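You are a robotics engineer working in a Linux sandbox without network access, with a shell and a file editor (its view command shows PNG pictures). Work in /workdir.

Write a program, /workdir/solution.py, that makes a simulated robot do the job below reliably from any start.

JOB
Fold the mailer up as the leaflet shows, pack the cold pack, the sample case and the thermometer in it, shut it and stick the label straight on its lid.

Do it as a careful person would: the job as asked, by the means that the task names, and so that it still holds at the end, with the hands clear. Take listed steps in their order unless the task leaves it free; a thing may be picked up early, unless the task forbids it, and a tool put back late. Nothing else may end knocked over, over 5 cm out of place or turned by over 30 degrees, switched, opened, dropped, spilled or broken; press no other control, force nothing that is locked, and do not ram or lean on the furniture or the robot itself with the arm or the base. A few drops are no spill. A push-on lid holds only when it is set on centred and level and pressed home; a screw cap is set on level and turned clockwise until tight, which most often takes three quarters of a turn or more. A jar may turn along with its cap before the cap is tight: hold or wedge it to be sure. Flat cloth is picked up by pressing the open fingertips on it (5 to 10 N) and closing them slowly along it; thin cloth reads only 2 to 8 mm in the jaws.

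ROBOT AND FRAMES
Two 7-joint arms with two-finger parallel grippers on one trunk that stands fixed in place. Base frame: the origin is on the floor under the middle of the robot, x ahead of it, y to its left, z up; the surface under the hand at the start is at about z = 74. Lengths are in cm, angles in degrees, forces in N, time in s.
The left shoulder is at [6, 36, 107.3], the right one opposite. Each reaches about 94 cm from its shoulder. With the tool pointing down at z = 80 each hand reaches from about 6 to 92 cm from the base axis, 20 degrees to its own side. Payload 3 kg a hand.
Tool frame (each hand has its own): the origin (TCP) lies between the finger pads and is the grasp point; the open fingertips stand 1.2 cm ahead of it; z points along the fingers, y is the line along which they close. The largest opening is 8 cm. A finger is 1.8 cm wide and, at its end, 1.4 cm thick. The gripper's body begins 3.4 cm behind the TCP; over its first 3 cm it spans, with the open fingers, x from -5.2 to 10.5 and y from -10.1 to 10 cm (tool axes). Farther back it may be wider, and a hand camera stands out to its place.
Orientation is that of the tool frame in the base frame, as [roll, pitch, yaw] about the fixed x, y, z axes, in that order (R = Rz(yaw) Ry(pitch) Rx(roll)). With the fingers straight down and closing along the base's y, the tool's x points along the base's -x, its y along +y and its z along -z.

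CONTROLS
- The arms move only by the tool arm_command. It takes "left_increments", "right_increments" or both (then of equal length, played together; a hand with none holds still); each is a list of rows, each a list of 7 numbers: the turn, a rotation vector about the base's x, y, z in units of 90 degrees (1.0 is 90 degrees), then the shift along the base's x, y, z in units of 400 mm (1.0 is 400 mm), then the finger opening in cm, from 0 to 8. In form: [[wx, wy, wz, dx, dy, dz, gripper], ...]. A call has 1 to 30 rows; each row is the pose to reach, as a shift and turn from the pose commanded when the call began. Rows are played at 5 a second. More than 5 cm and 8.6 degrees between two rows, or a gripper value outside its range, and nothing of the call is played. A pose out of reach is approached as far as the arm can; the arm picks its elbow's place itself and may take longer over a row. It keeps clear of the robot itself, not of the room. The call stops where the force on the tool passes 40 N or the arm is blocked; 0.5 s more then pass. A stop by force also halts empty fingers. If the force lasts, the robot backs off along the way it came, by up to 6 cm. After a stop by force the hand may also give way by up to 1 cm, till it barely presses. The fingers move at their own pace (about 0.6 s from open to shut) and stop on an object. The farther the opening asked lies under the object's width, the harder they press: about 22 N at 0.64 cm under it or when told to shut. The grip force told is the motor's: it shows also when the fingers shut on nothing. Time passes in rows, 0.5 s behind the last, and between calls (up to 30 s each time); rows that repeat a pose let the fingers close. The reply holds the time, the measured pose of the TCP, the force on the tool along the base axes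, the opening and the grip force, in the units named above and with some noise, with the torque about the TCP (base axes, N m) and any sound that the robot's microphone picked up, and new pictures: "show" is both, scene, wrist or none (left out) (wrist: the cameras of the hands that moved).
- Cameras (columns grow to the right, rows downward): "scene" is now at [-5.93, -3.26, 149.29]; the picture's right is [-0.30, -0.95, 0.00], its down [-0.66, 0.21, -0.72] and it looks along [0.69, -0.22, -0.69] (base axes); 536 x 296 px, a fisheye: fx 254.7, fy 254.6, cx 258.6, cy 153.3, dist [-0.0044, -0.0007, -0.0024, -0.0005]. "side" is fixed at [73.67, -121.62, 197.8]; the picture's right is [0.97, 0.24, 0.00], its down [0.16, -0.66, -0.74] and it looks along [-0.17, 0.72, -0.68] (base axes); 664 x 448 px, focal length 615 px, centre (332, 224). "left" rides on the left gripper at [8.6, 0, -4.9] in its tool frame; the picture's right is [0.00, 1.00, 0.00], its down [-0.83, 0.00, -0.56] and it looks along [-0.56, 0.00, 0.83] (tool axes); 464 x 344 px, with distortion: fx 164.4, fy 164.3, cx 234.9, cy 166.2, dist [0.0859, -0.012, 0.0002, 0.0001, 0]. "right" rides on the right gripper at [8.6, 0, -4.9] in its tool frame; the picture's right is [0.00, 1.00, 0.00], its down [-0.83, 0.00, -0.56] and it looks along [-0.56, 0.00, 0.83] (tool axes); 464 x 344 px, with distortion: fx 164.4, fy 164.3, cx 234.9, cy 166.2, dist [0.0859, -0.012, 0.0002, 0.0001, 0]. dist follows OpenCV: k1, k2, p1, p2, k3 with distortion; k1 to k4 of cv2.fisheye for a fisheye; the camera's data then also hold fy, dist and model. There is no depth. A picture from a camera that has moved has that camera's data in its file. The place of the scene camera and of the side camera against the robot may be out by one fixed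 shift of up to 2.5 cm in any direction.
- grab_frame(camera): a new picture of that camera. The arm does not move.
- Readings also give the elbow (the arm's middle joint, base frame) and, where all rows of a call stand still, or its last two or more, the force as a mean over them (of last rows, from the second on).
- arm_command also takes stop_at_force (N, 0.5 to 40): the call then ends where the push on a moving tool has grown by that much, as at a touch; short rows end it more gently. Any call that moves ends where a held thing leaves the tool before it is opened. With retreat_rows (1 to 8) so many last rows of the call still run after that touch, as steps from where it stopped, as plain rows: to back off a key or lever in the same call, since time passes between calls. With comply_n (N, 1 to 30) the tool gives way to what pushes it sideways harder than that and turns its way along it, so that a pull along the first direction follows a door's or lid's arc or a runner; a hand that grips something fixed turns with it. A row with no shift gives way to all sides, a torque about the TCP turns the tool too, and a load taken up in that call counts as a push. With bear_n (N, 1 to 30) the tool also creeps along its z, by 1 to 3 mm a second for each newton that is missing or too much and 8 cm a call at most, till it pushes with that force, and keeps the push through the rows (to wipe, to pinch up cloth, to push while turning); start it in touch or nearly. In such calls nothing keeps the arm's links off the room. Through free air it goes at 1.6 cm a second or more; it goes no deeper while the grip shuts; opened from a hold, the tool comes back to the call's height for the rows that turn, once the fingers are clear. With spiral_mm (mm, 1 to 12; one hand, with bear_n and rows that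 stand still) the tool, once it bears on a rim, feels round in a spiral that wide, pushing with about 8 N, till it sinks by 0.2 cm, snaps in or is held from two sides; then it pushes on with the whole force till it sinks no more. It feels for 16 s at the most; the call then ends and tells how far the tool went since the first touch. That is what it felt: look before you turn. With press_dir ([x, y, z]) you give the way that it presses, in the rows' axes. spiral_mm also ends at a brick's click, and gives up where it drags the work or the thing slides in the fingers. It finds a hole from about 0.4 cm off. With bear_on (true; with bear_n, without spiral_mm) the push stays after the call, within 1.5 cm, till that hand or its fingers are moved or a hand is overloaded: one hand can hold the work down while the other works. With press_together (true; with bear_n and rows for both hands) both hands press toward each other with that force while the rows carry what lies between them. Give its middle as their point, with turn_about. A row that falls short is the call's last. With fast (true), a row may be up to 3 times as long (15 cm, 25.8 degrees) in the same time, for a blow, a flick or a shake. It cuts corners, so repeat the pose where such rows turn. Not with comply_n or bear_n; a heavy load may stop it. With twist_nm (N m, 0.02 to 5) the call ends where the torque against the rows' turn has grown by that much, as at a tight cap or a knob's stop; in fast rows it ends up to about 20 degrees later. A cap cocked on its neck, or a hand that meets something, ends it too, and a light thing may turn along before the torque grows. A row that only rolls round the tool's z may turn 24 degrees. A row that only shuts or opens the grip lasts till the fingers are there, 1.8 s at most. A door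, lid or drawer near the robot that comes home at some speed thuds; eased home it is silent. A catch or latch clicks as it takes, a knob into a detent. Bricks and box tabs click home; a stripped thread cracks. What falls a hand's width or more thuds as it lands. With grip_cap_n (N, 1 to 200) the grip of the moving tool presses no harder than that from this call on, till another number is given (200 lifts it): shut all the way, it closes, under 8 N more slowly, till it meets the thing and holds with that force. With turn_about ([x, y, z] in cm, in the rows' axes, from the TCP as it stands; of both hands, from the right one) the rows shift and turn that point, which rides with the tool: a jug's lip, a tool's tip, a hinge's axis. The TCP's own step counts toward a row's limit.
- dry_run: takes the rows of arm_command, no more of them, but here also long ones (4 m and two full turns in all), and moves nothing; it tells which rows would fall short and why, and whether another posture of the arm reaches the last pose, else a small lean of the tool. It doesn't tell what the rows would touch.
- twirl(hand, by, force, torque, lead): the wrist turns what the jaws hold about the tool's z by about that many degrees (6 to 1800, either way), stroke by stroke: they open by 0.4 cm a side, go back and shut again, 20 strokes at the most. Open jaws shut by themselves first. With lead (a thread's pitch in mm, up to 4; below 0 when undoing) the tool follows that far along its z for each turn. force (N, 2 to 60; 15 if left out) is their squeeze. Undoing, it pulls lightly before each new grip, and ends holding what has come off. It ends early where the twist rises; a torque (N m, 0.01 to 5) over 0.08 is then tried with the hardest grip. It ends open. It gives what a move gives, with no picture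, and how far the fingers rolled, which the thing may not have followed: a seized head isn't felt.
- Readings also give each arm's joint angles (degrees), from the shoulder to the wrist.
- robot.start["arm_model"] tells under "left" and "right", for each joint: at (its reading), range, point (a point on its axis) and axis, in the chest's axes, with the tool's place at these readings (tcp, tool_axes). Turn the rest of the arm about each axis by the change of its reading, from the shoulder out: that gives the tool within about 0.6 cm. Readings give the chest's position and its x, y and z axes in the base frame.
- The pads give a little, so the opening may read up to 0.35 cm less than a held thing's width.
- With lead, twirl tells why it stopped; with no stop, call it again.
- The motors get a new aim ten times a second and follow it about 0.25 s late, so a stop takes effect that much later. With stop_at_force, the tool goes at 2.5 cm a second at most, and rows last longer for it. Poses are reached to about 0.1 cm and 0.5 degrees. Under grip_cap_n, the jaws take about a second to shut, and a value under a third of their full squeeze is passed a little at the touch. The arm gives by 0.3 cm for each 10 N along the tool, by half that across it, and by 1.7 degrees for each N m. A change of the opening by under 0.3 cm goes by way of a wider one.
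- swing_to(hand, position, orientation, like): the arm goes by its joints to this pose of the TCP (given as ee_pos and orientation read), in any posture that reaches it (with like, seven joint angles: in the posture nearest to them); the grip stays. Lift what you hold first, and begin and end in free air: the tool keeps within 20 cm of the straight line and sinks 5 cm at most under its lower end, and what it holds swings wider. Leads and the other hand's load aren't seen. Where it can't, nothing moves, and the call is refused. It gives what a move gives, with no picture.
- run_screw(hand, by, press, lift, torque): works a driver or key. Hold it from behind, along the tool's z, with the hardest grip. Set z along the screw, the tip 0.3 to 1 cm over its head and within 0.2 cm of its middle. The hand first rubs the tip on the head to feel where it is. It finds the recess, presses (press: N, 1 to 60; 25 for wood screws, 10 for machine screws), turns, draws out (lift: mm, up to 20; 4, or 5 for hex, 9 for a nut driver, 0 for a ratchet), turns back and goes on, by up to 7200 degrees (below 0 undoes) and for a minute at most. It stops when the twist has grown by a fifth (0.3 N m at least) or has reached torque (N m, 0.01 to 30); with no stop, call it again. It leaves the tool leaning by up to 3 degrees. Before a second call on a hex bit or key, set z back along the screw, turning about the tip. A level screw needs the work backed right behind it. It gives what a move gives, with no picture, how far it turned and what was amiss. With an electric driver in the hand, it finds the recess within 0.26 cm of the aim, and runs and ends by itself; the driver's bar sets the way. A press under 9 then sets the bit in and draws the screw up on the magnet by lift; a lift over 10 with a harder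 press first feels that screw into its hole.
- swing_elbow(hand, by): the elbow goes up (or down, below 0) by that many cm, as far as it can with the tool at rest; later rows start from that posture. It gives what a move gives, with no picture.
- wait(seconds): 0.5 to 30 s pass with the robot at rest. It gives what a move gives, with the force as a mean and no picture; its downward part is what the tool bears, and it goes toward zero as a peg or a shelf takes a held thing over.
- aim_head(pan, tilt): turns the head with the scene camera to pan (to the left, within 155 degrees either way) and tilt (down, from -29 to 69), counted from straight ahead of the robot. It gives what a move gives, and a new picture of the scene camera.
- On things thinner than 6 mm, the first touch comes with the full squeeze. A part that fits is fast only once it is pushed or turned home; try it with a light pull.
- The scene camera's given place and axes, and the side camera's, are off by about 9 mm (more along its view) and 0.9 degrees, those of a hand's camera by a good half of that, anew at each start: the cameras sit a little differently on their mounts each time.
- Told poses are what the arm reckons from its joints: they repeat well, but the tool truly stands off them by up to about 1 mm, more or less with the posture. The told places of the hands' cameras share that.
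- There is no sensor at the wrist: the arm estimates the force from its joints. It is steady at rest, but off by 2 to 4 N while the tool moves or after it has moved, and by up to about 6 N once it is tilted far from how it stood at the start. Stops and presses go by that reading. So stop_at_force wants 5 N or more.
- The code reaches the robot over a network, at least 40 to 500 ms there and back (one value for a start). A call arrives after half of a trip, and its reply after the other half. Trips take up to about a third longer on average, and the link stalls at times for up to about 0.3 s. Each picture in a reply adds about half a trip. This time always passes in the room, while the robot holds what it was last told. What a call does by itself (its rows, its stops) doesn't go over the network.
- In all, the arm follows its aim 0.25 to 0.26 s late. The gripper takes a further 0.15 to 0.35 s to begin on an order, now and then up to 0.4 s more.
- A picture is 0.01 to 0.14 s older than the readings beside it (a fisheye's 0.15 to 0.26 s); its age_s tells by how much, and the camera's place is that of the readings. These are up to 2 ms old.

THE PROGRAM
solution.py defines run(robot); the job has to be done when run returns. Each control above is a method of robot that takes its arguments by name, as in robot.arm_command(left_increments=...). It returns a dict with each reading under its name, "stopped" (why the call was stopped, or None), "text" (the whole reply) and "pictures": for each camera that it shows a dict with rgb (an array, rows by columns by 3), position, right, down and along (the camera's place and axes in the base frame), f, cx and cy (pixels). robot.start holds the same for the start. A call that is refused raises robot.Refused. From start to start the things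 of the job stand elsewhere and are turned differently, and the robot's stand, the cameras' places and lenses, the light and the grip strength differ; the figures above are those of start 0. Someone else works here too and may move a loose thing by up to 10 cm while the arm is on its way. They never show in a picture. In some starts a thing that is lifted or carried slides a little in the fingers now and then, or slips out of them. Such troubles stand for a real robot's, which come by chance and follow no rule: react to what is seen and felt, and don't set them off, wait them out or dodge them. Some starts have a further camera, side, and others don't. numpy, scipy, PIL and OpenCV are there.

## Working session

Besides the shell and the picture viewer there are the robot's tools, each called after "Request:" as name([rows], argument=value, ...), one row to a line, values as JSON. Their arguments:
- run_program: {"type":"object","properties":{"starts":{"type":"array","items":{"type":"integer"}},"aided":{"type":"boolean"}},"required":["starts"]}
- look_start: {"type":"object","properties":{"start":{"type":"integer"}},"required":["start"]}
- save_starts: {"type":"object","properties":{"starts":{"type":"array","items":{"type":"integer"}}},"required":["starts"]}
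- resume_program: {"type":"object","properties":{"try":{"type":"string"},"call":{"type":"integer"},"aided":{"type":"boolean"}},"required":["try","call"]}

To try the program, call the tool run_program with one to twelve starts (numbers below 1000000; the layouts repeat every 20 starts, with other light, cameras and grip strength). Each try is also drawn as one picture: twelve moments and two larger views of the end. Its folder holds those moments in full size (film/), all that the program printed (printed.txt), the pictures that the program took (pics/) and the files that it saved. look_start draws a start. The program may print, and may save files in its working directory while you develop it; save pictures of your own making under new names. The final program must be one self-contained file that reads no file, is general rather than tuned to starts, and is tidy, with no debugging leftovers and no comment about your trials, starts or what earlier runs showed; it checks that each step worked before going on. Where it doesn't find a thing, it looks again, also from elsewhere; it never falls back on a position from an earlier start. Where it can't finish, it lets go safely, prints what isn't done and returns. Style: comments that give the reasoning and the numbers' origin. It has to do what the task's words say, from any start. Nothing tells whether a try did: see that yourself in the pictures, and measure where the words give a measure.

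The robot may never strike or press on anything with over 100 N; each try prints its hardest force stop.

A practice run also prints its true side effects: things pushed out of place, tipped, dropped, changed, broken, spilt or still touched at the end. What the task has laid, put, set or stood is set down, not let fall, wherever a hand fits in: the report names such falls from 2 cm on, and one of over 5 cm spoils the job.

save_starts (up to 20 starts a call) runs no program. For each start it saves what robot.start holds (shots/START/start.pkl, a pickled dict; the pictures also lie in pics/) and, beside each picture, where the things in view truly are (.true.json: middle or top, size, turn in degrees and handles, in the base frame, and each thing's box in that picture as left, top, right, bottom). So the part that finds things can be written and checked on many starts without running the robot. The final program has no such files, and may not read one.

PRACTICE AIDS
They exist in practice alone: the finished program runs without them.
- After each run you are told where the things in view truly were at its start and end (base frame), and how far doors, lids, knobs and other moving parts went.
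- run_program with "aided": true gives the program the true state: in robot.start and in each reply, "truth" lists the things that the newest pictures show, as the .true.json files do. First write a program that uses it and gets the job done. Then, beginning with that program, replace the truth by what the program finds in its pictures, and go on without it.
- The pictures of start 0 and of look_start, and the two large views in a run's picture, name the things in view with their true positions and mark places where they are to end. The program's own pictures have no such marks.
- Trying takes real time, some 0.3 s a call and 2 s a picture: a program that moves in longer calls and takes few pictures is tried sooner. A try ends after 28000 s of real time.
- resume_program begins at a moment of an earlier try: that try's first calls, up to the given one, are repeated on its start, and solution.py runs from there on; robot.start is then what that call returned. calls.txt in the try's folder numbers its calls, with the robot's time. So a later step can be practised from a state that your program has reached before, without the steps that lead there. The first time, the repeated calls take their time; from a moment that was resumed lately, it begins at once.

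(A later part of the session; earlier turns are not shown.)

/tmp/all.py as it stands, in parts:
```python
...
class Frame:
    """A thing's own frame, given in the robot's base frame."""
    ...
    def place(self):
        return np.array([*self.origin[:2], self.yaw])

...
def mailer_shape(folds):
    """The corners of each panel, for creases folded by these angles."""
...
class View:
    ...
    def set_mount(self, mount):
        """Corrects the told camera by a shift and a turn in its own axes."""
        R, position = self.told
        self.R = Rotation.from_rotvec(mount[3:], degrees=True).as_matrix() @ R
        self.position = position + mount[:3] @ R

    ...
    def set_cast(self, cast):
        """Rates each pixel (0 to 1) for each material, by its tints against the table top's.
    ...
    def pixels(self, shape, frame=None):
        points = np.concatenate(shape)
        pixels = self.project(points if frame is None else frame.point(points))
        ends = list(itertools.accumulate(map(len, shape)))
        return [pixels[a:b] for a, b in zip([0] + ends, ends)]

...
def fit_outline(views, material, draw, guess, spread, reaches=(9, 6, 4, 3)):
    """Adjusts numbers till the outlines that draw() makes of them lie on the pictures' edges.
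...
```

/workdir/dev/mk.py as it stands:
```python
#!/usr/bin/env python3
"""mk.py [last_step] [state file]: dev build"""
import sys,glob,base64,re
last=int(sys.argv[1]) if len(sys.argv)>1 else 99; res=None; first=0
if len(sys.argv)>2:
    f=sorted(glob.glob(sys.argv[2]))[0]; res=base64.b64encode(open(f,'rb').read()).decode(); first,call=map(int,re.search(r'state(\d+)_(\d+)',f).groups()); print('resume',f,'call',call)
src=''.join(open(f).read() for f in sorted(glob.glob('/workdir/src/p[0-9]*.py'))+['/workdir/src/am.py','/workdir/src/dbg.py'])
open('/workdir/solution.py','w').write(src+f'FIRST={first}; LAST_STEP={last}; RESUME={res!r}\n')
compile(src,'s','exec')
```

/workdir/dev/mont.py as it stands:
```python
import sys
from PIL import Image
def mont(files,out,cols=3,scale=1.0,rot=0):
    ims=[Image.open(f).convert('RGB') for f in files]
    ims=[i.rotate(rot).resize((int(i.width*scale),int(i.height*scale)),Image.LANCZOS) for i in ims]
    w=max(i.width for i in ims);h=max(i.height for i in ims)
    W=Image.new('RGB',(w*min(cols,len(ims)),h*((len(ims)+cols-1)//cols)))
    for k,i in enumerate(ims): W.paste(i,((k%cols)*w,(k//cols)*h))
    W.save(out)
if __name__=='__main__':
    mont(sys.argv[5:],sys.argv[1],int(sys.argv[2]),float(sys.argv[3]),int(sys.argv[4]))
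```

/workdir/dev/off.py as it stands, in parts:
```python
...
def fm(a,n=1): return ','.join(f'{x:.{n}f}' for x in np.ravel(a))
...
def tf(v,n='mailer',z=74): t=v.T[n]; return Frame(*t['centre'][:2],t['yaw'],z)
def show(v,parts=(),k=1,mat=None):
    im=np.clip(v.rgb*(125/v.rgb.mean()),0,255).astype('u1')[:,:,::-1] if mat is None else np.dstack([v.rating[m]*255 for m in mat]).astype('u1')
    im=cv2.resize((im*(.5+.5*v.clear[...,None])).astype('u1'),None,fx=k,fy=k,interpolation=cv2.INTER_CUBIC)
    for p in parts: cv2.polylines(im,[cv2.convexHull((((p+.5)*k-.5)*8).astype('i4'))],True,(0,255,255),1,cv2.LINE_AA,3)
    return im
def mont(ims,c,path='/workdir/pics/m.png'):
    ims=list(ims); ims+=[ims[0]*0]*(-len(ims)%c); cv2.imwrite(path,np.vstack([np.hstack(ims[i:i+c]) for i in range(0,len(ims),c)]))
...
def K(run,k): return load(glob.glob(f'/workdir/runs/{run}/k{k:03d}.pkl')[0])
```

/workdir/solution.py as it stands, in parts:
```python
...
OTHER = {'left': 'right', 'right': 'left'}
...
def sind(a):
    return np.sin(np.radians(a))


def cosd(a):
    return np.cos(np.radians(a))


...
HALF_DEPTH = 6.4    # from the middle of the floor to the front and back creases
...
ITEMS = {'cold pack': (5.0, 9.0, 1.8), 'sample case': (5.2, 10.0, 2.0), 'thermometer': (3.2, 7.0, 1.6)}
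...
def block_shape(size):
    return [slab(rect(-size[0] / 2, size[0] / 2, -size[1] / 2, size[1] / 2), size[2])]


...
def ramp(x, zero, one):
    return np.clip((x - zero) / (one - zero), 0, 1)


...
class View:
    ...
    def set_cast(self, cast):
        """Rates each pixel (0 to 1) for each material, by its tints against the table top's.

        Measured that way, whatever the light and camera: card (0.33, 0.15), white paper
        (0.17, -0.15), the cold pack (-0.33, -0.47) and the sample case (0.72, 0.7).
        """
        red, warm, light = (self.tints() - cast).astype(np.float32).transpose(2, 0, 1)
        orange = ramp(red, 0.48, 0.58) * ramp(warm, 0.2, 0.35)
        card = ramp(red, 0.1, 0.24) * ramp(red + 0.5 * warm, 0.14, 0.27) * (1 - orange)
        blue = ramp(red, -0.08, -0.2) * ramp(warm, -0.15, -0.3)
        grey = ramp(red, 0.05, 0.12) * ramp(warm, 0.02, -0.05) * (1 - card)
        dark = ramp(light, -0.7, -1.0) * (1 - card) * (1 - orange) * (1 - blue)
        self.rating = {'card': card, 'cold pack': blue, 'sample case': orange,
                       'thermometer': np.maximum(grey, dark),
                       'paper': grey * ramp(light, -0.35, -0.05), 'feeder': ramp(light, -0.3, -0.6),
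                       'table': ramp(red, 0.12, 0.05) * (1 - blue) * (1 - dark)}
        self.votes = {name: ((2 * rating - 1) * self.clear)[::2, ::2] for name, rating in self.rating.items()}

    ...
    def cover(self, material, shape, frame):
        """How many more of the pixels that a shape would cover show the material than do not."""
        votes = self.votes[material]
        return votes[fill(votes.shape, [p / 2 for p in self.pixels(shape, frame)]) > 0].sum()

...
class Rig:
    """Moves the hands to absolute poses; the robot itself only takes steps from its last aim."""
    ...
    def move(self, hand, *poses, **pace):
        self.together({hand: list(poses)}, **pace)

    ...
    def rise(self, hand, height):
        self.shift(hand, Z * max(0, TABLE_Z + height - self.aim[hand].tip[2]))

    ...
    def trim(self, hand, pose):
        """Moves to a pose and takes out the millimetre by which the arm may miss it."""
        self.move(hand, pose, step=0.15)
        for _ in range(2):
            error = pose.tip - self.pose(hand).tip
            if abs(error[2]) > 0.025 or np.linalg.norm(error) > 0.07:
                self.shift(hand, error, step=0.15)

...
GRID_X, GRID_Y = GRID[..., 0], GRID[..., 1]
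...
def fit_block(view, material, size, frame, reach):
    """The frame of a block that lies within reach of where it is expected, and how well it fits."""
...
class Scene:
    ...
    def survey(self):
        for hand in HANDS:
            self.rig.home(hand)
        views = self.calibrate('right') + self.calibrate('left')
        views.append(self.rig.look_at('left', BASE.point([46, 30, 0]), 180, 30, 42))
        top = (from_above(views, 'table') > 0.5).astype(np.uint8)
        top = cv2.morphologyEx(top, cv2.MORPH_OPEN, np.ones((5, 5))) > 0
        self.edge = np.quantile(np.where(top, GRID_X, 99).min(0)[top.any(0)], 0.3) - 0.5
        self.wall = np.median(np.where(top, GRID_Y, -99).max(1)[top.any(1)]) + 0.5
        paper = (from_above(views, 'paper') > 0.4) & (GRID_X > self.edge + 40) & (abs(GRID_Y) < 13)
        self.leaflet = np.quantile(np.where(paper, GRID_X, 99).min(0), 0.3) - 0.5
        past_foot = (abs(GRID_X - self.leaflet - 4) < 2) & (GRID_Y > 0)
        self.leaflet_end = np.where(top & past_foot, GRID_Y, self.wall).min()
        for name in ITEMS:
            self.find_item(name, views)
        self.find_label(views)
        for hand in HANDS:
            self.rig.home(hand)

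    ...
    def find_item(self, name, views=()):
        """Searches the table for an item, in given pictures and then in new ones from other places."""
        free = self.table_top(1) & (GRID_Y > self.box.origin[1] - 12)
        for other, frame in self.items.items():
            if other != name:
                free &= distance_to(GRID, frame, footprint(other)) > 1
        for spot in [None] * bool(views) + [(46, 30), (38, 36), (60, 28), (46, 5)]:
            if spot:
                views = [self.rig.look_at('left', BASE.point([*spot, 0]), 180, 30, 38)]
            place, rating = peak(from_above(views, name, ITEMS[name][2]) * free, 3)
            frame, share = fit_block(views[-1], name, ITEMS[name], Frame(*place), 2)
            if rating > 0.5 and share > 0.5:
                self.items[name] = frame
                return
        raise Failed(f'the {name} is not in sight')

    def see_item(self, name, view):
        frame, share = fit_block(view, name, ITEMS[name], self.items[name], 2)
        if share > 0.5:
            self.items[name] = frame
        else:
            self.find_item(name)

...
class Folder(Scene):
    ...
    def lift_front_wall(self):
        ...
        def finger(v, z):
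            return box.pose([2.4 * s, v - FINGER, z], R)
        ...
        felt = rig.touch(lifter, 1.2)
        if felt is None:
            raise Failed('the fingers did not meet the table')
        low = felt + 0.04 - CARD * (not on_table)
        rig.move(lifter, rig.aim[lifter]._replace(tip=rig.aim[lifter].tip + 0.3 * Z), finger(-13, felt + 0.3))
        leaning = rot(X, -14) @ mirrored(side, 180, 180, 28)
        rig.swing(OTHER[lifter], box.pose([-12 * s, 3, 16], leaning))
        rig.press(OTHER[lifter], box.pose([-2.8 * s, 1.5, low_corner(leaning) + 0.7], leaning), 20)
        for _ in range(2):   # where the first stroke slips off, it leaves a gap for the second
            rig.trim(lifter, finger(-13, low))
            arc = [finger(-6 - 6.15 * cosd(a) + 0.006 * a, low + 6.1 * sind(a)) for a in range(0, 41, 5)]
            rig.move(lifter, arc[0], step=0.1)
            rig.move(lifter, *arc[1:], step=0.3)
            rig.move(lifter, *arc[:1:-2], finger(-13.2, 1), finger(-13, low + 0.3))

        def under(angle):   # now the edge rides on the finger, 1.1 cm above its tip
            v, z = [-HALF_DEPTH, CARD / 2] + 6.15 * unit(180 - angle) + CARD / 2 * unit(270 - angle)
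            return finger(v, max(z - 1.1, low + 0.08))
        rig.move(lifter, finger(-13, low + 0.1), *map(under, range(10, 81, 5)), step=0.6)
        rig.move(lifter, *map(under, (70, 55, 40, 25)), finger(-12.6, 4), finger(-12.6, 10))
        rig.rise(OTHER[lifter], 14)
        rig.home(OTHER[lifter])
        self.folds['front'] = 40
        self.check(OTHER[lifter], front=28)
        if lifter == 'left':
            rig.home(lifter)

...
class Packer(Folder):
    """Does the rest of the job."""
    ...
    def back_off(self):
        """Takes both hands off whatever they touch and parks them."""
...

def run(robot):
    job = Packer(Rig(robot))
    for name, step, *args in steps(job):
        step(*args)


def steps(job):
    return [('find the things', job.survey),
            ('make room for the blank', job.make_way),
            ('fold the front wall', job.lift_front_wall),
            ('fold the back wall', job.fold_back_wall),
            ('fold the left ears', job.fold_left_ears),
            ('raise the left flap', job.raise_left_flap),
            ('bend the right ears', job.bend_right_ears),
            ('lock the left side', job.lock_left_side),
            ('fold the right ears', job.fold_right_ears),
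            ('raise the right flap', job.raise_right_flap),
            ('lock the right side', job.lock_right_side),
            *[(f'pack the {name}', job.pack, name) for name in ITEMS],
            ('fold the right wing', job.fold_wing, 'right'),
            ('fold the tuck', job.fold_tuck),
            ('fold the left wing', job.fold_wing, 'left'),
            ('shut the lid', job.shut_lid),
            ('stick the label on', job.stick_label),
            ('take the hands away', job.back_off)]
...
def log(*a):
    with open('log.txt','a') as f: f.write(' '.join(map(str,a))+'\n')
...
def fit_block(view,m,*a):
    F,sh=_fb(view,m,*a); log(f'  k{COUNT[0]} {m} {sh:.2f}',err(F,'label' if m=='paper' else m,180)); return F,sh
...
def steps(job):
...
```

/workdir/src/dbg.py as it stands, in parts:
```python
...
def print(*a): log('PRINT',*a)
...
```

```bash
cd /workdir; for d in runs/045*; do echo $d; cut -c1-230 $d/log.txt; done
```

```text
runs/045_start24
== 0 find the things call 0 t=0
  k9 cold pack 1.00 61,26,29 err 0.2,-0.1,3.5
  k9 sample case 0.42 43,44,71 err 0.1,-0.7,-19.9
  k10 sample case 0.72 43,44,-90 err 0.1,-0.0,-0.5
  k10 thermometer 0.00 78,6,0 err 36.0,-21.4,35.0
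  k11 thermometer 1.00 77,17,0 err 35.1,-10.2,35.1
  k12 paper 0.96 57,-38,100 err 0.0,0.1,0.4
  table 25.5 98.5 53.5 53.5 label 57.4,-37.9,280.4 mount -0.5,0.7,0.1,0.1,-0.1,0.3 0.1,0.4,-0.7,0.2,-0.5,-0.1
== 1 make room for the blank call 38 t=62
== 2 fold the front wall call 40 t=65
  k13l 0.99 38,-4,248 err 0.1,-0.2,-0.4
  k14l 0.99 38,-4,248 err 0.1,-0.2,-0.3
  k15l 0.99 39,-5,250 err 0.2,-0.1,0.1 F=15/16
FAIL Failed('the front panel stands at 15 degrees only') lift_front_wall:1067 check:946
  truth FW=16 [38.8, -4.5, 74.1] -110.0
runs/045_start29
== 0 find the things call 0 t=0
  k9 cold pack 0.94 74,22,-74 err 0.9,-0.5,-6.2
  k9 sample case 0.54 66,34,-70 err 4.4,1.4,0.9
  k9 thermometer 0.00 88,6,0 err 44.7,-34.1,-31.0
  k10 thermometer 0.85 43,40,30 err 0.0,-0.1,-0.6
  k11 paper 0.97 50,-41,-92 err -0.0,-0.1,0.1
  table 35.5 98.5 53.5 53.5 label 49.9,-41.0,-91.9 mount 0.2,0.6,-1.3,-0.3,-0.4,0.3 0.2,0.1,-0.2,-0.3,-0.2,-0.0
== 1 make room for the blank call 36 t=69
== 2 fold the front wall call 38 t=72
  k12l 0.99 52,-3,275 err -0.0,-0.2,-0.3
  k13l 0.99 52,-3,275 err -0.1,-0.2,-0.3
  k14l 1.00 52,-3,276 err -0.1,-0.2,-0.2 F=11/9
FAIL Failed('the front panel stands at 11 degrees only') lift_front_wall:1067 check:946
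  truth FW=9 [52.0, -2.6, 74.1] -84.0
```

```bash
cd /workdir; grep -h lift_front runs/045_start29/trace.txt | cut -c1-150 | sed 's/lift_front_wall//' | tail -26; cd dev; cat > t14.py <<'E'
from off import *
ims=[]
for run in ('045_start24','045_start29'):
    for k in (9,10):
        v=K(run,k); ims+=[show(v),show(v,[],1,('cold pack','table','sample case')),show(v,[],1,('thermometer','paper','card'))]
    print(v.rig.cast)
mont(ims[:9],3)
E
python t14.py
```

```text
39 :1036 l:45.0,31.0,102.2 f1,-0,-1 o8.01 q2,151,1,53,7 r:39.4,-11.8,91.2 f1,0,-1 o8.01 q6,154,1,33,-60
42 :1037 approach:953 l:46.2,16.4,99.1 f0,1,1 o8.01 q-5,152,15,33,-53 r:38.9,-6.3,78.1 f-0,-0,-0 o0.0 q2,146,-2,14,-51
45 :1043 l:46.2,16.3,99.1 f1,1,0 o8.01 q-5,152,15,33,-53 r:37.5,-6.4,75.8 f0,1,1 o0.0 q2,148,-3,9,-49
46 :1044 l:46.2,16.3,99.1 f0,1,1 o8.01 q-5,151,15,33,-53 r:37.5,-6.4,75.2 f0,-0,0 o0.0 q2,147,-3,8,-49
47 :1048 l:46.2,16.3,99.1 f0,1,0 o8.01 q-5,151,15,33,-53 r:37.5,-6.4,75.5 f-1,-1,-1 o0.0 q1,147,-4,9,-49
48 :1050 l:53.9,10.0,91.0 f1,1,0 o8.01 q0,127,45,47,-94 r:37.5,-6.4,75.5 f-1,0,0 o0.0 q1,147,-4,9,-49
49 :1051 l:53.1,0.7,76.5 f1,1,2 o0.0 q8,116,53,32,-98 r:37.5,-6.4,75.5 f-1,0,0 o0.0 q1,147,-4,9,-49
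50 :1051 l:53.1,0.7,76.1 f0,1,3 o0.0 q8,116,54,32,-98 r:37.5,-6.4,75.5 f-0,0,0 o0.0 q1,147,-4,9,-49
51 :1051 l:53.1,0.7,75.9 f-3,3,13 o0.0 q9,115,54,32,-99 r:37.5,-6.4,75.5 f-1,1,0 o0.0 q1,147,-4,9,-49
52 :1053 l:53.1,0.7,75.9 f-3,3,13 o0.0 q9,115,54,32,-99 r:37.4,-6.4,75.3 f1,1,1 o0.0 q1,147,-4,9,-49
53 :1053 l:53.1,0.7,75.9 f-3,2,13 o0.0 q9,115,54,32,-99 r:37.5,-6.4,75.2 f0,0,2 o0.0 q1,147,-4,9,-49
54 :1055 l:53.2,0.7,75.9 f0,2,12 o0.0 q9,115,54,31,-99 r:38.1,-6.3,75.2 f-5,-2,0 o0.0 q1,146,-4,10,-49
55 :1056 l:53.5,0.8,76.0 f6,1,10 o0.0 q8,115,54,31,-99 r:39.7,-6.3,79.0 f-5,-3,-2 o0.0 q2,145,-3,16,-51
56 :1057 l:53.4,0.8,75.9 f2,2,12 o0.0 q9,115,54,31,-99 r:37.5,-6.5,75.5 f-1,0,-0 o0.0 q2,147,-4,9,-48
57 :1053 l:53.4,0.8,75.9 f3,2,11 o0.0 q9,115,54,31,-99 r:37.5,-6.4,75.2 f0,1,1 o0.0 q2,147,-5,9,-48
58 :1055 l:53.4,0.8,75.9 f3,2,11 o0.0 q9,115,54,31,-99 r:38.3,-6.3,75.2 f-1,0,-0 o0.0 q2,146,-5,10,-49
59 :1056 l:53.4,0.8,75.9 f3,2,11 o0.0 q9,115,54,31,-99 r:40.0,-6.3,79.1 f-1,0,0 o0.0 q3,145,-4,16,-51
60 :1057 l:53.4,0.8,75.9 f3,2,10 o0.0 q9,115,54,31,-99 r:37.4,-6.4,75.5 f-1,-1,1 o0.0 q2,147,-5,9,-47
61 :1062 l:53.4,0.7,75.9 f2,2,10 o0.0 q9,115,54,31,-99 r:42.8,-6.0,80.2 f-1,0,0 o0.0 q4,141,-4,20,-53
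62 :1063 l:53.4,0.7,75.9 f2,3,10 o0.0 q9,115,54,31,-99 r:37.8,-6.4,85.2 f-0,-0,-0 o0.0 q7,150,-2,24,-50
63 :1064 l:53.0,0.7,88.9 f-0,1,1 o0.0 q6,121,46,41,-86 r:37.9,-6.4,85.2 f-1,0,-0 o0.0 q7,150,-2,24,-50
64 :1065 l:45.2,31.5,101.9 f-0,0,0 o0.0 q-10,144,28,68,-100 r:37.9,-6.4,85.2 f1,-1,0 o0.0 q7,150,-2,24,-50
65 :1065 l:45.0,31.1,102.2 f0,1,0 o0.0 q1,151,0,53,7 r:37.9,-6.4,85.2 f-1,0,0 o0.0 q7,150,-2,24,-50
{'left': array([-0.06835911,  0.1473994 ,  4.7781644 ], dtype=float32), 'right': array([-0.07545356,  0.12487751,  4.655161  ], dtype=float32)}
{'left': array([-0.0681132 ,  0.05416081,  4.8379726 ], dtype=float32), 'right': array([-0.06454935,  0.06468579,  4.85826   ], dtype=float32)}
```

View /workdir/pics/m.png

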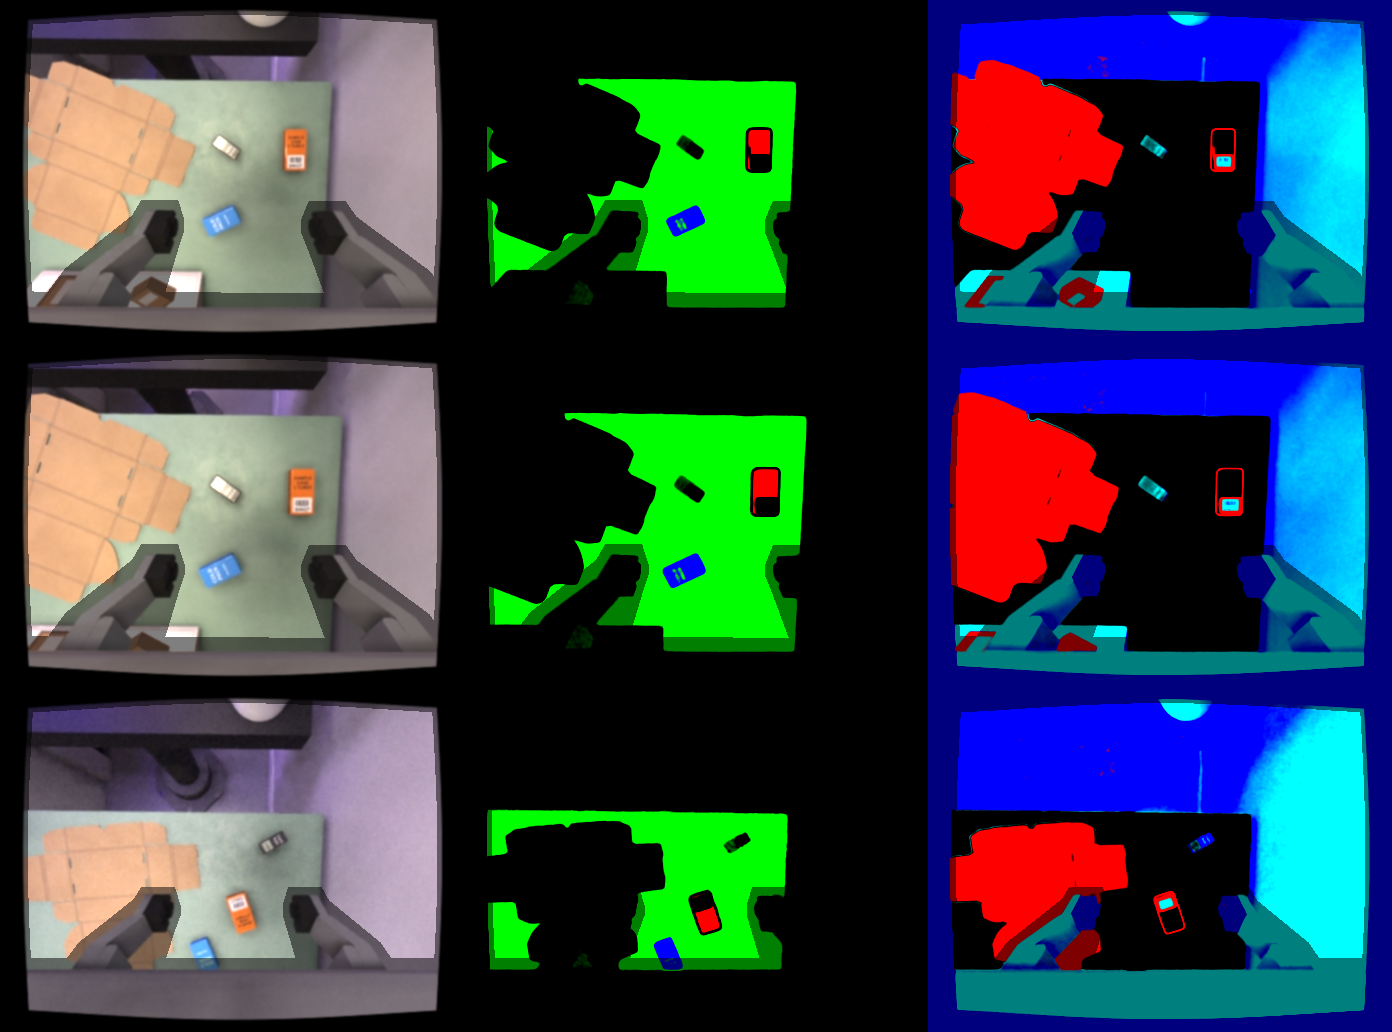

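```bash
cd /workdir/dev; cat > t15.py <<'E'
from off import *
sh=mailer_shape({})
for run,w in (('045_start24',13),('045_start29',12)):
  for ks in ([5,6,7,8],[5,6,7,8,w],[1,2,3,4]):
    for mode in ('','z','f'):
        vs=[K(run,k) for k in ks]; W=K(run,w); cast=W.rig.cast[vs[0].hand]
        for v in vs: v.set_cast(cast)
        f0=vs[0].focal.copy()
        def draw(x,vs=vs):
            for v in vs: v.set_mount(x[3:9]); v.focal=f0*(1+x[10])
            return [v.pixels(sh,Frame(*x[:3],74+x[9])) for v in vs]
        t=tf(W).place()
        x,share=fit_outline(vs,'card',draw,np.r_[t,np.zeros(8)],np.array([3,3,5,.5,.5,.5,.6,.6,.6,.5 if 'z' in mode else 1e-4,.02 if 'f' in mode else 1e-6]),(12,9,6,4,3))
        y,_=fit_outline([W],'card',lambda p:draw(np.r_[p,x[3:]],[W]),t,np.array([1,1,3]))
        print(run,len(ks),vs[0].hand,mode,fm(x[:3]-t,2),'|',fm(x[3:9],2),'|',fm(x[9:],3),round(share,2),'watch',fm(y-t,2) if ks[0]>1 else '')
E
python t15.py
```

```text
045_start24 4 left  0.05,-0.09,-0.38 | -0.48,0.67,0.06,0.07,-0.07,0.25 | 0.000,0.000 0.99 watch 0.12,-0.18,-0.49
045_start24 4 left z 0.05,-0.09,-0.38 | -0.47,0.67,0.06,0.07,-0.06,0.24 | 0.012,0.000 0.99 watch 0.12,-0.18,-0.49
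045_start24 4 left f 0.06,-0.07,-0.55 | -0.41,0.64,-0.14,0.14,0.04,0.10 | -0.000,0.006 0.99 watch 0.13,-0.17,-0.69
045_start24 5 left  0.05,-0.10,-0.31 | -0.48,0.64,0.06,0.09,-0.07,0.30 | 0.000,0.000 0.99 watch 0.11,-0.18,-0.47
045_start24 5 left z 0.06,-0.08,-0.53 | -0.44,0.71,-0.11,0.11,-0.00,0.12 | 0.188,0.000 0.99 watch 0.08,-0.09,-0.64
045_start24 5 left f 0.06,-0.09,-0.48 | -0.41,0.60,-0.15,0.17,0.04,0.16 | 0.000,0.006 0.99 watch 0.13,-0.16,-0.63
045_start24 4 right  -0.05,-0.02,-0.27 | 0.13,0.37,-0.69,0.21,-0.48,-0.04 | -0.000,-0.000 0.99 watch 
045_start24 4 right z -0.05,-0.01,-0.36 | 0.15,0.28,-0.56,0.26,-0.45,-0.12 | -0.149,-0.000 0.99 watch 
045_start24 4 right f -0.04,-0.01,-0.33 | 0.15,0.38,-0.60,0.19,-0.46,-0.09 | -0.000,-0.003 0.99 watch 
045_start29 4 left  -0.02,-0.10,-0.21 | 0.16,0.63,-1.27,-0.25,-0.44,0.32 | -0.000,-0.000 0.98 watch -0.03,-0.25,-0.27
045_start29 4 left z -0.04,-0.11,-0.01 | 0.13,0.48,-1.01,-0.22,-0.48,0.51 | -0.300,0.000 0.98 watch 0.02,-0.37,-0.10
045_start29 4 left f -0.02,-0.10,-0.13 | 0.14,0.66,-1.13,-0.32,-0.47,0.39 | -0.000,-0.004 0.98 watch -0.03,-0.26,-0.21
045_start29 5 left  -0.02,-0.12,-0.11 | 0.18,0.58,-1.28,-0.21,-0.43,0.41 | 0.000,-0.000 0.98 watch -0.03,-0.23,-0.20
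045_start29 5 left z -0.02,-0.12,-0.15 | 0.19,0.62,-1.34,-0.23,-0.41,0.38 | 0.074,-0.000 0.98 watch -0.04,-0.20,-0.24
045_start29 5 left f -0.02,-0.13,-0.05 | 0.16,0.61,-1.18,-0.26,-0.45,0.46 | 0.000,-0.003 0.98 watch -0.03,-0.24,-0.16
045_start29 4 right  -0.11,-0.13,0.10 | 0.21,0.15,-0.16,-0.29,-0.20,-0.01 | -0.000,0.000 0.99 watch 
045_start29 4 right z -0.11,-0.13,0.09 | 0.22,0.12,-0.13,-0.27,-0.20,-0.02 | -0.038,0.000 0.99 watch 
045_start29 4 right f -0.10,-0.13,0.13 | 0.20,0.12,-0.27,-0.23,-0.22,0.01 | -0.000,0.003 0.99 watch 
```

```bash
cd /workdir/src; cat > ../dev/ed.py <<'E'
"""ed.rep(file, old, new) / ed.cut(file, start, end, new) with checks"""
import glob
def path(n): return glob.glob(f'/workdir/src/{n}*.py')[0]
def rep(n,a,b):
    s=open(path(n)).read(); assert s.count(a)==1,(n,s.count(a),a[:60]); open(path(n),'w').write(s.replace(a,b))
def cut(n,a,z,b):
    s=open(path(n)).read(); assert s.count(a)==1,(n,s.count(a),a[:60]); i=s.index(a); j=s.index(z,i+1) if z else len(s); open(path(n),'w').write(s[:i]+b+s[j:])
E
cd ../dev; python - <<'E'
from ed import *
cut('p2',"        self.rating = {'card'","        self.votes",'''        table = ramp(red, 0.12, 0.05) * (1 - blue) * (1 - dark)
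        # The items are printed on and shiny, so their outlines are told by what they are not.
        item = cv2.morphologyEx(1 - table, cv2.MORPH_CLOSE, np.ones((3, 3)))
        item *= 1 - cv2.dilate(cv2.erode(card, np.ones((7, 7))), np.ones((11, 11)))
        self.rating = {'card': card, 'table': table, 'item': item, 'cold pack': blue, 'sample case': orange,
                       'thermometer': item * (1 - blue) * (1 - orange),
                       'paper': grey * ramp(light, -0.35, -0.05), 'feeder': ramp(light, -0.3, -0.6)}
''')
rep('p4',"np.where(paper, GRID_X, 99).min(0), 0.3)","np.where(paper, GRID_X, 99).min(0)[abs(GRID_Y[0]) < 13], 0.3)")
rep('p4'," & (abs(GRID_Y) < 13)\n","\n")
rep('p4',"""            frame, share = fit_block(views[-1], name, ITEMS[name], Frame(*place), 2)
""","""            view = max(views, key=lambda view: view.cover('item', block_shape((3, 3, 2)), Frame(*place)))
            frame, share = fit_block(view, 'item', ITEMS[name], Frame(*place), 2)
""")
rep('p4',"fit_block(view, name, ITEMS[name], self","fit_block(view, 'item', ITEMS[name], self")
cut('p6',"        for _ in range(2):   # where","        rig.rise(OTHER[lifter], 14)",'''        # The first stroke has only the edge's 3 mm to hold on to, and leaves the wall at 13 degrees.
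        # The second has more of it; it reaches farther, as the blank has given way meanwhile.
        for first, last, push in [(0, 40, 0.4), (13, 85, 0.95)][int(self.folds['front'] > 8):]:
            first = max(first, min(self.folds['front'], 18))
            angles = np.linspace(first, last, 12)
            arc = [finger(push + 0.006 * min(a - first, 40) - HALF_DEPTH - 6.15 * cosd(a),
                          low + 6.1 * (sind(a) - sind(first))) for a in angles]
            rig.trim(lifter, finger(-13, low))
            rig.move(lifter, arc[0], step=0.1)
            rig.move(lifter, *arc[1:], step=0.3)
            rig.move(lifter, *arc[:1:-2], finger(-13.2, 1))
        rig.rise(lifter, 10)
''')
cut('p8',"def run(robot)","def steps",'''def run(robot):
    job = Packer(Rig(robot))
    for name, step, *args in steps(job):
        for _ in range(TRIES):
            try:
                step(*args)
                break
            except (Failed, robot.Refused) as why:
                if _ < TRIES - 1: job.back_off()
        else:
            return


''')
E
sed -i 's/f.FIRST={first};/f'"'"'TRIES={os.environ.get("T",1)}; FIRST={first};/; s/import sys,/import os,sys,/' mk.py; ./mk.py; tail -1 ../solution.py
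cat > lg.sh <<'E'
#!/bin/bash
# lg.sh [grep -v pattern]: logs of the newest call
cd /workdir; n=$(ls runs | tail -1 | cut -d_ -f1); for d in runs/${n}_*; do echo "## $d"; grep -vE "${1:-^$}" $d/log.txt | cut -c1-${W:-210}; done; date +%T
E
```

```text
TRIES=1; FIRST=0; LAST_STEP=99; RESUME=None
```

Request:
run_program(starts=[29,24], aided=true)

```text
start 29: the program ran to its end; ended at 141 s after 74 calls; force stops 0; side effects: none; picture: runs/046_start29/film.png
truly, at the start (base frame, cm): mailer middle [51.7, -2.6, 74.1], turned -85.0 degrees; cold pack middle [73.6, 22.5, 74.9], turned -68.0 degrees; mailer inside top [52.1, -2.6, 74.3], turned -85.0 degrees; sample case middle [61.6, 32.2, 75.0], turned -71.0 degrees; thermometer middle [43.3, 40.1, 74.8], turned -149.0 degrees; label middle [49.9, -40.9, 81.5], turned -92.0 degrees; mailer right back ear middle [62.2, -14.6, 74.1], turned to 0.0 degrees (shut 90.0, open 0.0); mailer right lid wing middle [71.7, -12.5, 74.1], turned to 0.0 degrees (shut 90.0, open 0.0); mailer back wall middle [61.2, -1.8, 74.1], turned to -0.0 degrees (shut 90.0, open 0.0); mailer right outer wall middle [52.9, -16.1, 74.1], turned to 0.0 degrees (shut 90.0, open 0.0); mailer lid middle [70.6, -1.0, 74.1], turned to 0.0 degrees (shut 90.0, open 0.0); mailer right wall top middle [53.2, -19.6, 74.1], turned to 0.0 degrees (shut 90.0, open 0.0); mailer right inner wall middle [53.5, -23.0, 74.1], turned to 0.0 degrees (shut 90.0, open 0.0); mailer left inner wall middle [49.9, 17.7, 74.1], turned to 0.0 degrees (shut 90.0, open 0.0); mailer tuck flap middle [79.6, -0.2, 74.1], turned to -0.0 degrees (shut 90.0, open 0.0); mailer left wall top middle [50.2, 14.3, 74.1], turned to 0.0 degrees (shut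 90.0, open 0.0)
truly, at the end (base frame, cm): mailer middle [52.9, -2.5, 74.1], turned -81.0 degrees; cold pack middle [73.6, 22.5, 74.9], turned -68.0 degrees; mailer inside top [53.3, -2.4, 74.3], turned -81.0 degrees; sample case middle [61.6, 32.2, 75.0], turned -71.0 degrees; thermometer middle [43.3, 40.1, 74.8], turned -149.0 degrees; label middle [49.9, -40.9, 81.5], turned -92.0 degrees; mailer front wall middle [43.5, -3.9, 74.4], turned to 3.7 degrees (shut 90.0, open 0.0); mailer right front ear middle [45.5, -16.6, 74.3], turned to 0.0 degrees (shut 90.0, open 0.0); mailer left front ear middle [41.6, 8.8, 74.3], turned to 0.1 degrees (shut 90.0, open 0.0); mailer right outer wall middle [54.9, -15.8, 74.2], turned to 0.0 degrees (shut 90.0, open 0.0); mailer left outer wall middle [50.9, 10.9, 74.2], turned to 0.1 degrees (shut 90.0, open 0.0); mailer right wall top middle [55.4, -19.3, 74.2], turned to 0.0 degrees (shut 90.0, open 0.0); mailer left inner wall middle [49.8, 17.7, 74.2], turned to -0.0 degrees (shut 90.0, open 0.0); mailer left wall top middle [50.3, 14.3, 74.2], turned to -0.0 degrees (shut 90.0, open 0.0); mailer right inner wall middle [55.9, -22.7, 74.2], turned to 0.0 degrees (shut 90.0, open 0.0); mailer back wall middle [62.3, -1.0, 74.2], turned to 0.0 degrees (shut 90.0, open 0.0)
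truly, parts that move: mailer right back ear turns from 90 (shut) to 0 (open) degrees: 0 at the start, 0 to 0 on the way, 0 at the end; mailer right lid wing turns from 90 (shut) to 0 (open) degrees: 0 at the start, 0 to 0 on the way, 0 at the end; mailer back wall turns from 90 (shut) to 0 (open) degrees: -0 at the start, -0 to -0 on the way, 0 at the end; mailer right outer wall turns from 90 (shut) to 0 (open) degrees: 0 at the start, 0 to 0.1 on the way, 0 at the end; mailer lid turns from 90 (shut) to 0 (open) degrees: 0 at the start, 0 to 0 on the way, 0 at the end; mailer right wall top turns from 90 (shut) to 0 (open) degrees: 0 at the start, 0 to 0 on the way, 0 at the end; mailer right inner wall turns from 90 (shut) to 0 (open) degrees: 0 at the start, 0 to 0 on the way, 0 at the end; mailer left inner wall turns from 90 (shut) to 0 (open) degrees: 0 at the start, 0 to 0 on the way, -0 at the end

start 24: the program ran to its end; ended at 165 s after 94 calls; force stops 0; side effects: send box front is still touched; picture: runs/046_start24/film.png
truly, at the start (base frame, cm): mailer middle [38.1, -4.2, 74.1], turned -112.0 degrees; cold pack middle [60.7, 26.3, 74.9], turned -154.0 degrees; mailer inside top [38.5, -4.4, 74.3], turned -112.0 degrees; sample case middle [42.6, 44.2, 75.0], turned 91.0 degrees; thermometer middle [42.0, 27.4, 74.8], turned 145.0 degrees; label middle [57.4, -38.0, 81.5], turned -80.0 degrees; mailer tuck flap middle [64.0, -14.9, 74.1], turned to -0.0 degrees (shut 90.0, open 0.0); mailer right lid wing middle [51.4, -22.2, 74.1], turned to 0.0 degrees (shut 90.0, open 0.0); mailer lid middle [55.6, -11.4, 74.1], turned to -0.0 degrees (shut 90.0, open 0.0); label feeder middle [60.9, -37.4, 77.7], turned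 -80.0 degrees; mailer left inner wall middle [45.9, 14.7, 74.1], turned to 0.0 degrees (shut 90.0, open 0.0); mailer back wall middle [47.0, -7.9, 74.1], turned to -0.0 degrees (shut 90.0, open 0.0); mailer right back ear middle [42.0, -19.7, 74.1], turned to 0.0 degrees (shut 90.0, open 0.0); mailer left lid wing middle [60.1, -0.8, 74.1], turned to 0.0 degrees (shut 90.0, open 0.0); mailer left wall top middle [44.6, 11.5, 74.1], turned to 0.0 degrees (shut 90.0, open 0.0); mailer left outer wall middle [43.2, 8.3, 74.1], turned to 0.0 degrees (shut 90.0, open 0.0)
truly, at the end (base frame, cm): mailer middle [42.1, -6.0, 74.1], turned -111.0 degrees; cold pack middle [60.7, 26.3, 74.9], turned -154.0 degrees; mailer inside top [42.5, -6.1, 74.3], turned -111.0 degrees; sample case middle [42.6, 44.2, 75.0], turned 91.0 degrees; thermometer middle [38.9, 32.9, 74.8], turned 144.0 degrees; label middle [57.4, -38.0, 81.5], turned -80.0 degrees; mailer right front ear middle [29.4, -14.9, 76.2], turned to -0.0 degrees (shut 90.0, open 0.0); mailer front wall middle [34.0, -2.9, 76.3], turned to 43.2 degrees (shut 90.0, open 0.0); mailer right outer wall middle [37.2, -18.6, 74.2], turned to 0.5 degrees (shut 90.0, open 0.0); mailer right wall top middle [36.0, -21.8, 74.2], turned to 0.0 degrees (shut 90.0, open 0.0); mailer right inner wall middle [34.7, -25.0, 74.2], turned to 0.0 degrees (shut 90.0, open 0.0); mailer left front ear middle [38.7, 9.1, 76.2], turned to 0.0 degrees (shut 90.0, open 0.0); mailer right back ear middle [46.2, -21.4, 74.2], turned to 0.7 degrees (shut 90.0, open 0.0); mailer back wall middle [51.0, -9.4, 74.2], turned to 0.0 degrees (shut 90.0, open 0.0); mailer left outer wall middle [47.0, 6.6, 74.2], turned to 0.0 degrees (shut 90.0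, open 0.0); mailer left wall top middle [48.2, 9.8, 74.2], turned to 0.0 degrees (shut 90.0, open 0.0)
truly, parts that move: mailer tuck flap turns from 90 (shut) to 0 (open) degrees: -0 at the start, -0 to -0 on the way, -0 at the end; mailer right lid wing turns from 90 (shut) to 0 (open) degrees: 0 at the start, 0 to 0 on the way, 0 at the end; mailer lid turns from 90 (shut) to 0 (open) degrees: -0 at the start, -0.1 to -0 on the way, -0 at the end; mailer left inner wall turns from 90 (shut) to 0 (open) degrees: 0 at the start, 0 to 0 on the way, -0 at the end; mailer back wall turns from 90 (shut) to 0 (open) degrees: -0 at the start, -0 to -0 on the way, 0 at the end; mailer right back ear turns from 90 (shut) to 0 (open) degrees: 0 at the start, 0 to 0.7 on the way, 0.7 at the end; mailer left lid wing turns from 90 (shut) to 0 (open) degrees: 0 at the start, 0 to 0 on the way, 0 at the end; mailer left wall top turns from 90 (shut) to 0 (open) degrees: 0 at the start, 0 to 0 on the way, 0 at the end
```

```bash
/workdir/dev/lg.sh
```

```text
## runs/046_start24
== 0 find the things call 0 t=0
  k9 item 0.97 60.7,26.6,25.0
  k9 item 1.00 42.4,44.1,-89.5
  k9 item 0.93 42.0,27.2,-33.3
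  k10 paper 0.96 57,-38,100 err 0.0,0.1,0.4
  table 25.5 75.5 53.5 23.0 label 57.4,-37.9,280.4 mount -0.5,0.7,0.1,0.1,-0.1,0.3 0.2,0.3,-0.7,0.2,-0.4,-0.0
== 1 make room for the blank call 34 t=59
  k11 item 0.84 42.1,27.4,-35.6
== 2 fold the front wall call 50 t=86
  k12l 0.99 38,-4,247 err 0.1,-0.2,-0.5
  k13l 0.99 38,-4,248 err 0.1,-0.2,-0.4
  k14l 0.99 39,-5,250 err 0.2,-0.1,-0.4 F=41/41
== 3 fold the back wall call 82 t=154
  k15l 0.99 39,-5,250 err 0.2,-0.1,-0.5
  k16l 0.99 39,-5,249 err 0.2,-0.1,-0.5
FAIL Failed('the fingers hold 0.73 cm, not the wall') fold_back_wall:1083 hold_for:1013 take_front:985 pinch:966
  truth FW=43 [42.1, -6.0, 74.1] -111.0
## runs/046_start29
== 0 find the things call 0 t=0
  k9 item 0.94 73.8,22.3,-67.2
  k9 item 0.97 61.4,32.2,-71.1
  k9 item 0.00 84.0,34.0,38.0
  k10 item 0.89 43.3,40.0,30.1
  k11 paper 0.97 50,-41,-92 err -0.1,-0.1,-0.0
  table 35.5 85.5 53.5 53.5 label 49.8,-41.0,-92.0 mount 0.2,0.6,-1.3,-0.2,-0.4,0.3 0.2,0.2,-0.2,-0.3,-0.2,-0.1
== 1 make room for the blank call 36 t=65
== 2 fold the front wall call 38 t=68
  k12l 0.99 52,-3,275 err -0.1,-0.2,-0.3
  k13l 0.99 52,-3,275 err -0.1,-0.2,-0.3
  k14l 1.00 53,-3,278 err -0.1,-0.1,-0.7 F=15/4
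FAIL Failed('the front panel stands at 15 degrees only') lift_front_wall:1071 check:950
  truth FW=4 [52.9, -2.5, 74.1] -81.0
15:32:53
```

```bash
cd /workdir; for s in 29 24; do grep -hE 'lift_front|take_front' runs/046_start$s/trace.txt | sed -E 's/[a-z_]+:[0-9]+ //g; s/ q[-0-9,]+//g' | tail -n +4 | head -$((s==29?18:40)) | tail -24; echo; done; head -16 runs/025_start14/log.txt | cut -c1-160; cd dev; python mont.py ../pics/m.png 2 1 0 ../runs/046_start24/fail*_right.png ../runs/046_start24/fail*_left.png
```

```text
46 l:46.2,16.3,99.2 f1,0,0 o8.01 r:37.5,-6.4,75.2 f-0,0,0 o0.0
47 l:46.2,16.3,99.2 f1,0,1 o8.01 r:37.5,-6.4,75.4 f-1,0,-1 o0.0
48 l:53.9,9.9,91.0 f0,1,1 o8.01 r:37.5,-6.4,75.4 f0,0,0 o0.0
49 l:53.1,0.7,76.5 f-2,1,2 o0.0 r:37.5,-6.4,75.5 f-1,0,0 o0.0
50 l:53.2,0.7,76.1 f-0,1,3 o0.0 r:37.5,-6.4,75.5 f-0,1,-0 o0.0
51 l:53.2,0.7,75.9 f-5,4,15 o0.0 r:37.5,-6.4,75.5 f-0,0,0 o0.0
52 l:53.2,0.7,75.9 f-5,3,15 o0.0 r:37.5,-6.4,75.3 f0,1,-0 o0.0
53 l:53.2,0.7,75.9 f-5,3,15 o0.0 r:37.5,-6.4,75.3 f0,1,-0 o0.0
54 l:53.2,0.7,75.9 f-4,3,15 o0.0 r:37.5,-6.4,75.2 f0,1,0 o0.0
55 l:53.3,0.7,75.9 f-1,2,14 o0.0 r:38.1,-6.4,75.3 f-5,-1,2 o0.0
56 l:53.4,0.7,75.9 f2,1,12 o0.0 r:40.0,-6.2,79.2 f-0,1,-2 o0.0
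57 l:53.4,0.7,75.9 f3,2,12 o0.0 r:37.3,-6.4,76.2 f0,-0,-2 o0.0
58 l:53.4,0.7,75.9 f3,1,12 o0.0 r:37.5,-6.5,75.3 f-1,1,1 o0.0
59 l:53.4,0.7,75.9 f3,1,12 o0.0 r:37.5,-6.4,75.2 f-0,1,0 o0.0
60 l:53.4,0.7,75.9 f3,1,12 o0.0 r:37.5,-6.4,75.3 f-1,-0,0 o0.0
61 l:53.5,0.7,75.9 f4,1,11 o0.0 r:38.7,-6.5,75.2 f-10,-2,5 o0.0
62 l:53.5,0.8,75.9 f2,4,12 o0.0 r:44.0,-5.9,79.9 f-1,-0,1 o0.0
63 l:53.5,0.8,75.9 f2,4,12 o0.0 r:44.7,-5.8,79.9 f-1,1,0 o0.0

61 l:41.1,-1.9,76.5 f0,3,0 o0.0 r:24.0,-1.1,75.8 f-1,-2,-0 o0.0
62 l:41.1,-1.9,76.1 f-2,2,3 o0.0 r:24.0,-1.1,75.8 f-0,-0,0 o0.0
63 l:41.1,-1.9,75.8 f-6,5,14 o0.0 r:23.9,-1.1,75.8 f0,-1,-0 o0.0
64 l:41.1,-1.9,75.8 f-5,5,14 o0.0 r:24.0,-1.1,75.2 f0,-0,0 o0.0
65 l:41.1,-2.0,75.8 f-5,5,14 o0.0 r:24.0,-1.1,75.3 f0,-1,-0 o0.0
66 l:41.1,-2.0,75.8 f-5,5,13 o0.0 r:24.0,-1.1,75.4 f-0,0,0 o0.0
67 l:41.4,-2.0,75.8 f-1,3,12 o0.0 r:24.6,-1.4,75.3 f-6,0,1 o0.0
68 l:41.6,-2.0,75.9 f5,0,10 o0.0 r:26.1,-2.1,79.2 f-9,1,1 o0.0
69 l:41.5,-2.0,75.8 f4,2,11 o0.0 r:23.8,-1.1,76.2 f-0,-0,0 o0.0
70 l:41.5,-2.0,75.8 f3,2,11 o0.0 r:23.9,-1.0,75.3 f1,-1,1 o0.0
71 l:41.5,-2.0,75.8 f3,2,11 o0.0 r:24.0,-1.2,75.2 f1,0,1 o0.0
72 l:41.5,-2.0,75.8 f3,2,10 o0.0 r:23.9,-1.1,75.3 f1,-1,0 o0.0
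73 l:41.5,-2.0,75.8 f3,2,10 o0.0 r:25.1,-1.6,75.3 f-9,1,3 o0.0
74 l:41.6,-2.0,75.9 f4,2,9 o0.0 r:30.0,-3.5,80.0 f-3,2,3 o0.0
75 l:41.6,-2.0,75.9 f5,2,11 o0.0 r:30.5,-3.7,80.1 f-5,2,5 o0.0
76 l:41.5,-2.0,75.8 f4,2,10 o0.0 r:23.9,-1.1,76.2 f-1,-2,1 o0.0
77 l:41.5,-2.0,75.8 f3,3,12 o0.0 r:23.8,-1.1,85.2 f-1,-1,0 o0.0
78 l:41.1,-1.9,88.9 f0,3,-1 o0.0 r:23.8,-1.1,85.2 f-1,-3,1 o0.0
79 l:45.4,31.5,102.0 f1,2,-1 o0.0 r:23.8,-1.0,85.2 f0,-2,0 o0.0
80 l:45.0,31.1,102.2 f-1,1,-0 o0.0 r:23.8,-1.0,85.2 f-1,0,-1 o0.0
83 l:32.6,13.9,99.2 f0,3,-0 o8.01 r:27.6,-8.0,92.1 f-2,1,-2 o0.0
86 l:33.5,13.7,99.1 f-0,2,-0 o8.01 r:27.9,-8.0,85.0 f-1,0,1 o7.94
89 l:33.5,13.7,99.1 f-0,1,-0 o8.01 r:27.9,-8.0,78.7 f-1,-1,1 o7.94
90 l:33.5,13.7,99.1 f0,1,1 o8.01 r:29.5,-8.6,78.9 f0,-4,3 o0.73

  (hold) l:-8.51,2.01,0.50 f-1,-2,15 o0.0 q13,22,11,5 r:4.01,-14.43,0.35 f-1,-1,2 o0.0 q2,-5,9,-35
  (edge) l:-8.56,2.16,0.51 f-2,2,12 o0.0 q13,22,10,6 r:4.09,-13.77,0.09 f2,-4,2 o0.0 q2,-5,10,-35
  (10) l:-8.57,2.20,0.53 f-4,1,14 o0.0 q13,22,10,6 r:4.15,-13.54,1.01 f3,-4,-2 o0.0 q2,-5,11,-36
[stroke] t=20.8 M [48.3, 1.3, 74.5] -90.0 2 FW=4.9 LBE=1.7 LFE=1.4 LLW=1.4 LOW=1.8
  (20) l:-8.53,2.24,0.56 f-4,3,13 o0.0 q13,22,10,6 r:4.19,-13.25,2.02 f3,-5,-2 o0.0 q2,-4,13,-36
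[stroke] t=22.6 M [48.5, 1.3, 74.9] -90.0 4 FW=7.7 LBE=3.9 LFE=3.4 LLW=2.5 LOW=4.2
[rest] t=24.5 M [48.8, 1.3, 74.1] -88.0 0 LBE=1.3 LFE=1.3 LLW=1.3 LOW=0.6
  (edge) l:-8.52,1.85,0.52 f-3,5,13 o0.0 q13,22,10,6 r:4.02,-13.63,0.11 f-1,-3,1 o0.0 q2,-6,10,-37
  (10) l:-8.50,1.85,0.53 f-3,5,14 o0.0 q13,22,10,6 r:4.07,-13.50,1.04 f2,-3,-1 o0.0 q2,-5,11,-37
[stroke] t=31.1 M [48.8, 1.2, 74.5] -88.0 2 FW=4.9 LBE=1.8 LFE=1.4 LLW=1.5 LOW=1.9
  (20) l:-8.48,1.88,0.55 f-3,6,15 o0.0 q13,22,10,6 r:4.14,-13.25,2.03 f3,-5,-2 o0.0 q3,-5,13,-38
[stroke] t=32.9 M [49.0, 1.2, 74.9] -87.0 4 FW=8.1 LBE=4.1 LFE=3.6 LLW=2.6 LOW=4.4
[rest] t=34.7 M [49.4, 1.1, 74.1] -85.0 0 BW=2.4 FW=0.6 LBE=1.1 LFE=1.2 LLW=1.3 LOW=0.8
  (edge) l:-8.46,1.78,0.51 f-0,3,14 o0.0 q13,22,10,6 r:3.99,-13.56,0.12 f0,-1,0 o0.0 q2,-7,10,-40
  (10) l:-8.46,1.78,0.53 f-1,3,15 o0.0 q13,22,10,6 r:4.00,-13.47,1.13 f-2,-2,-2 o0.0 q3,-7,11,-40
[stroke] t=42.3 M [49.4, 1.1, 74.5] -85.0 2 BW=1.5 FW=4.3 LBE=1.9 LFE=1.6 LLW=1.3 LOW=2.1
```

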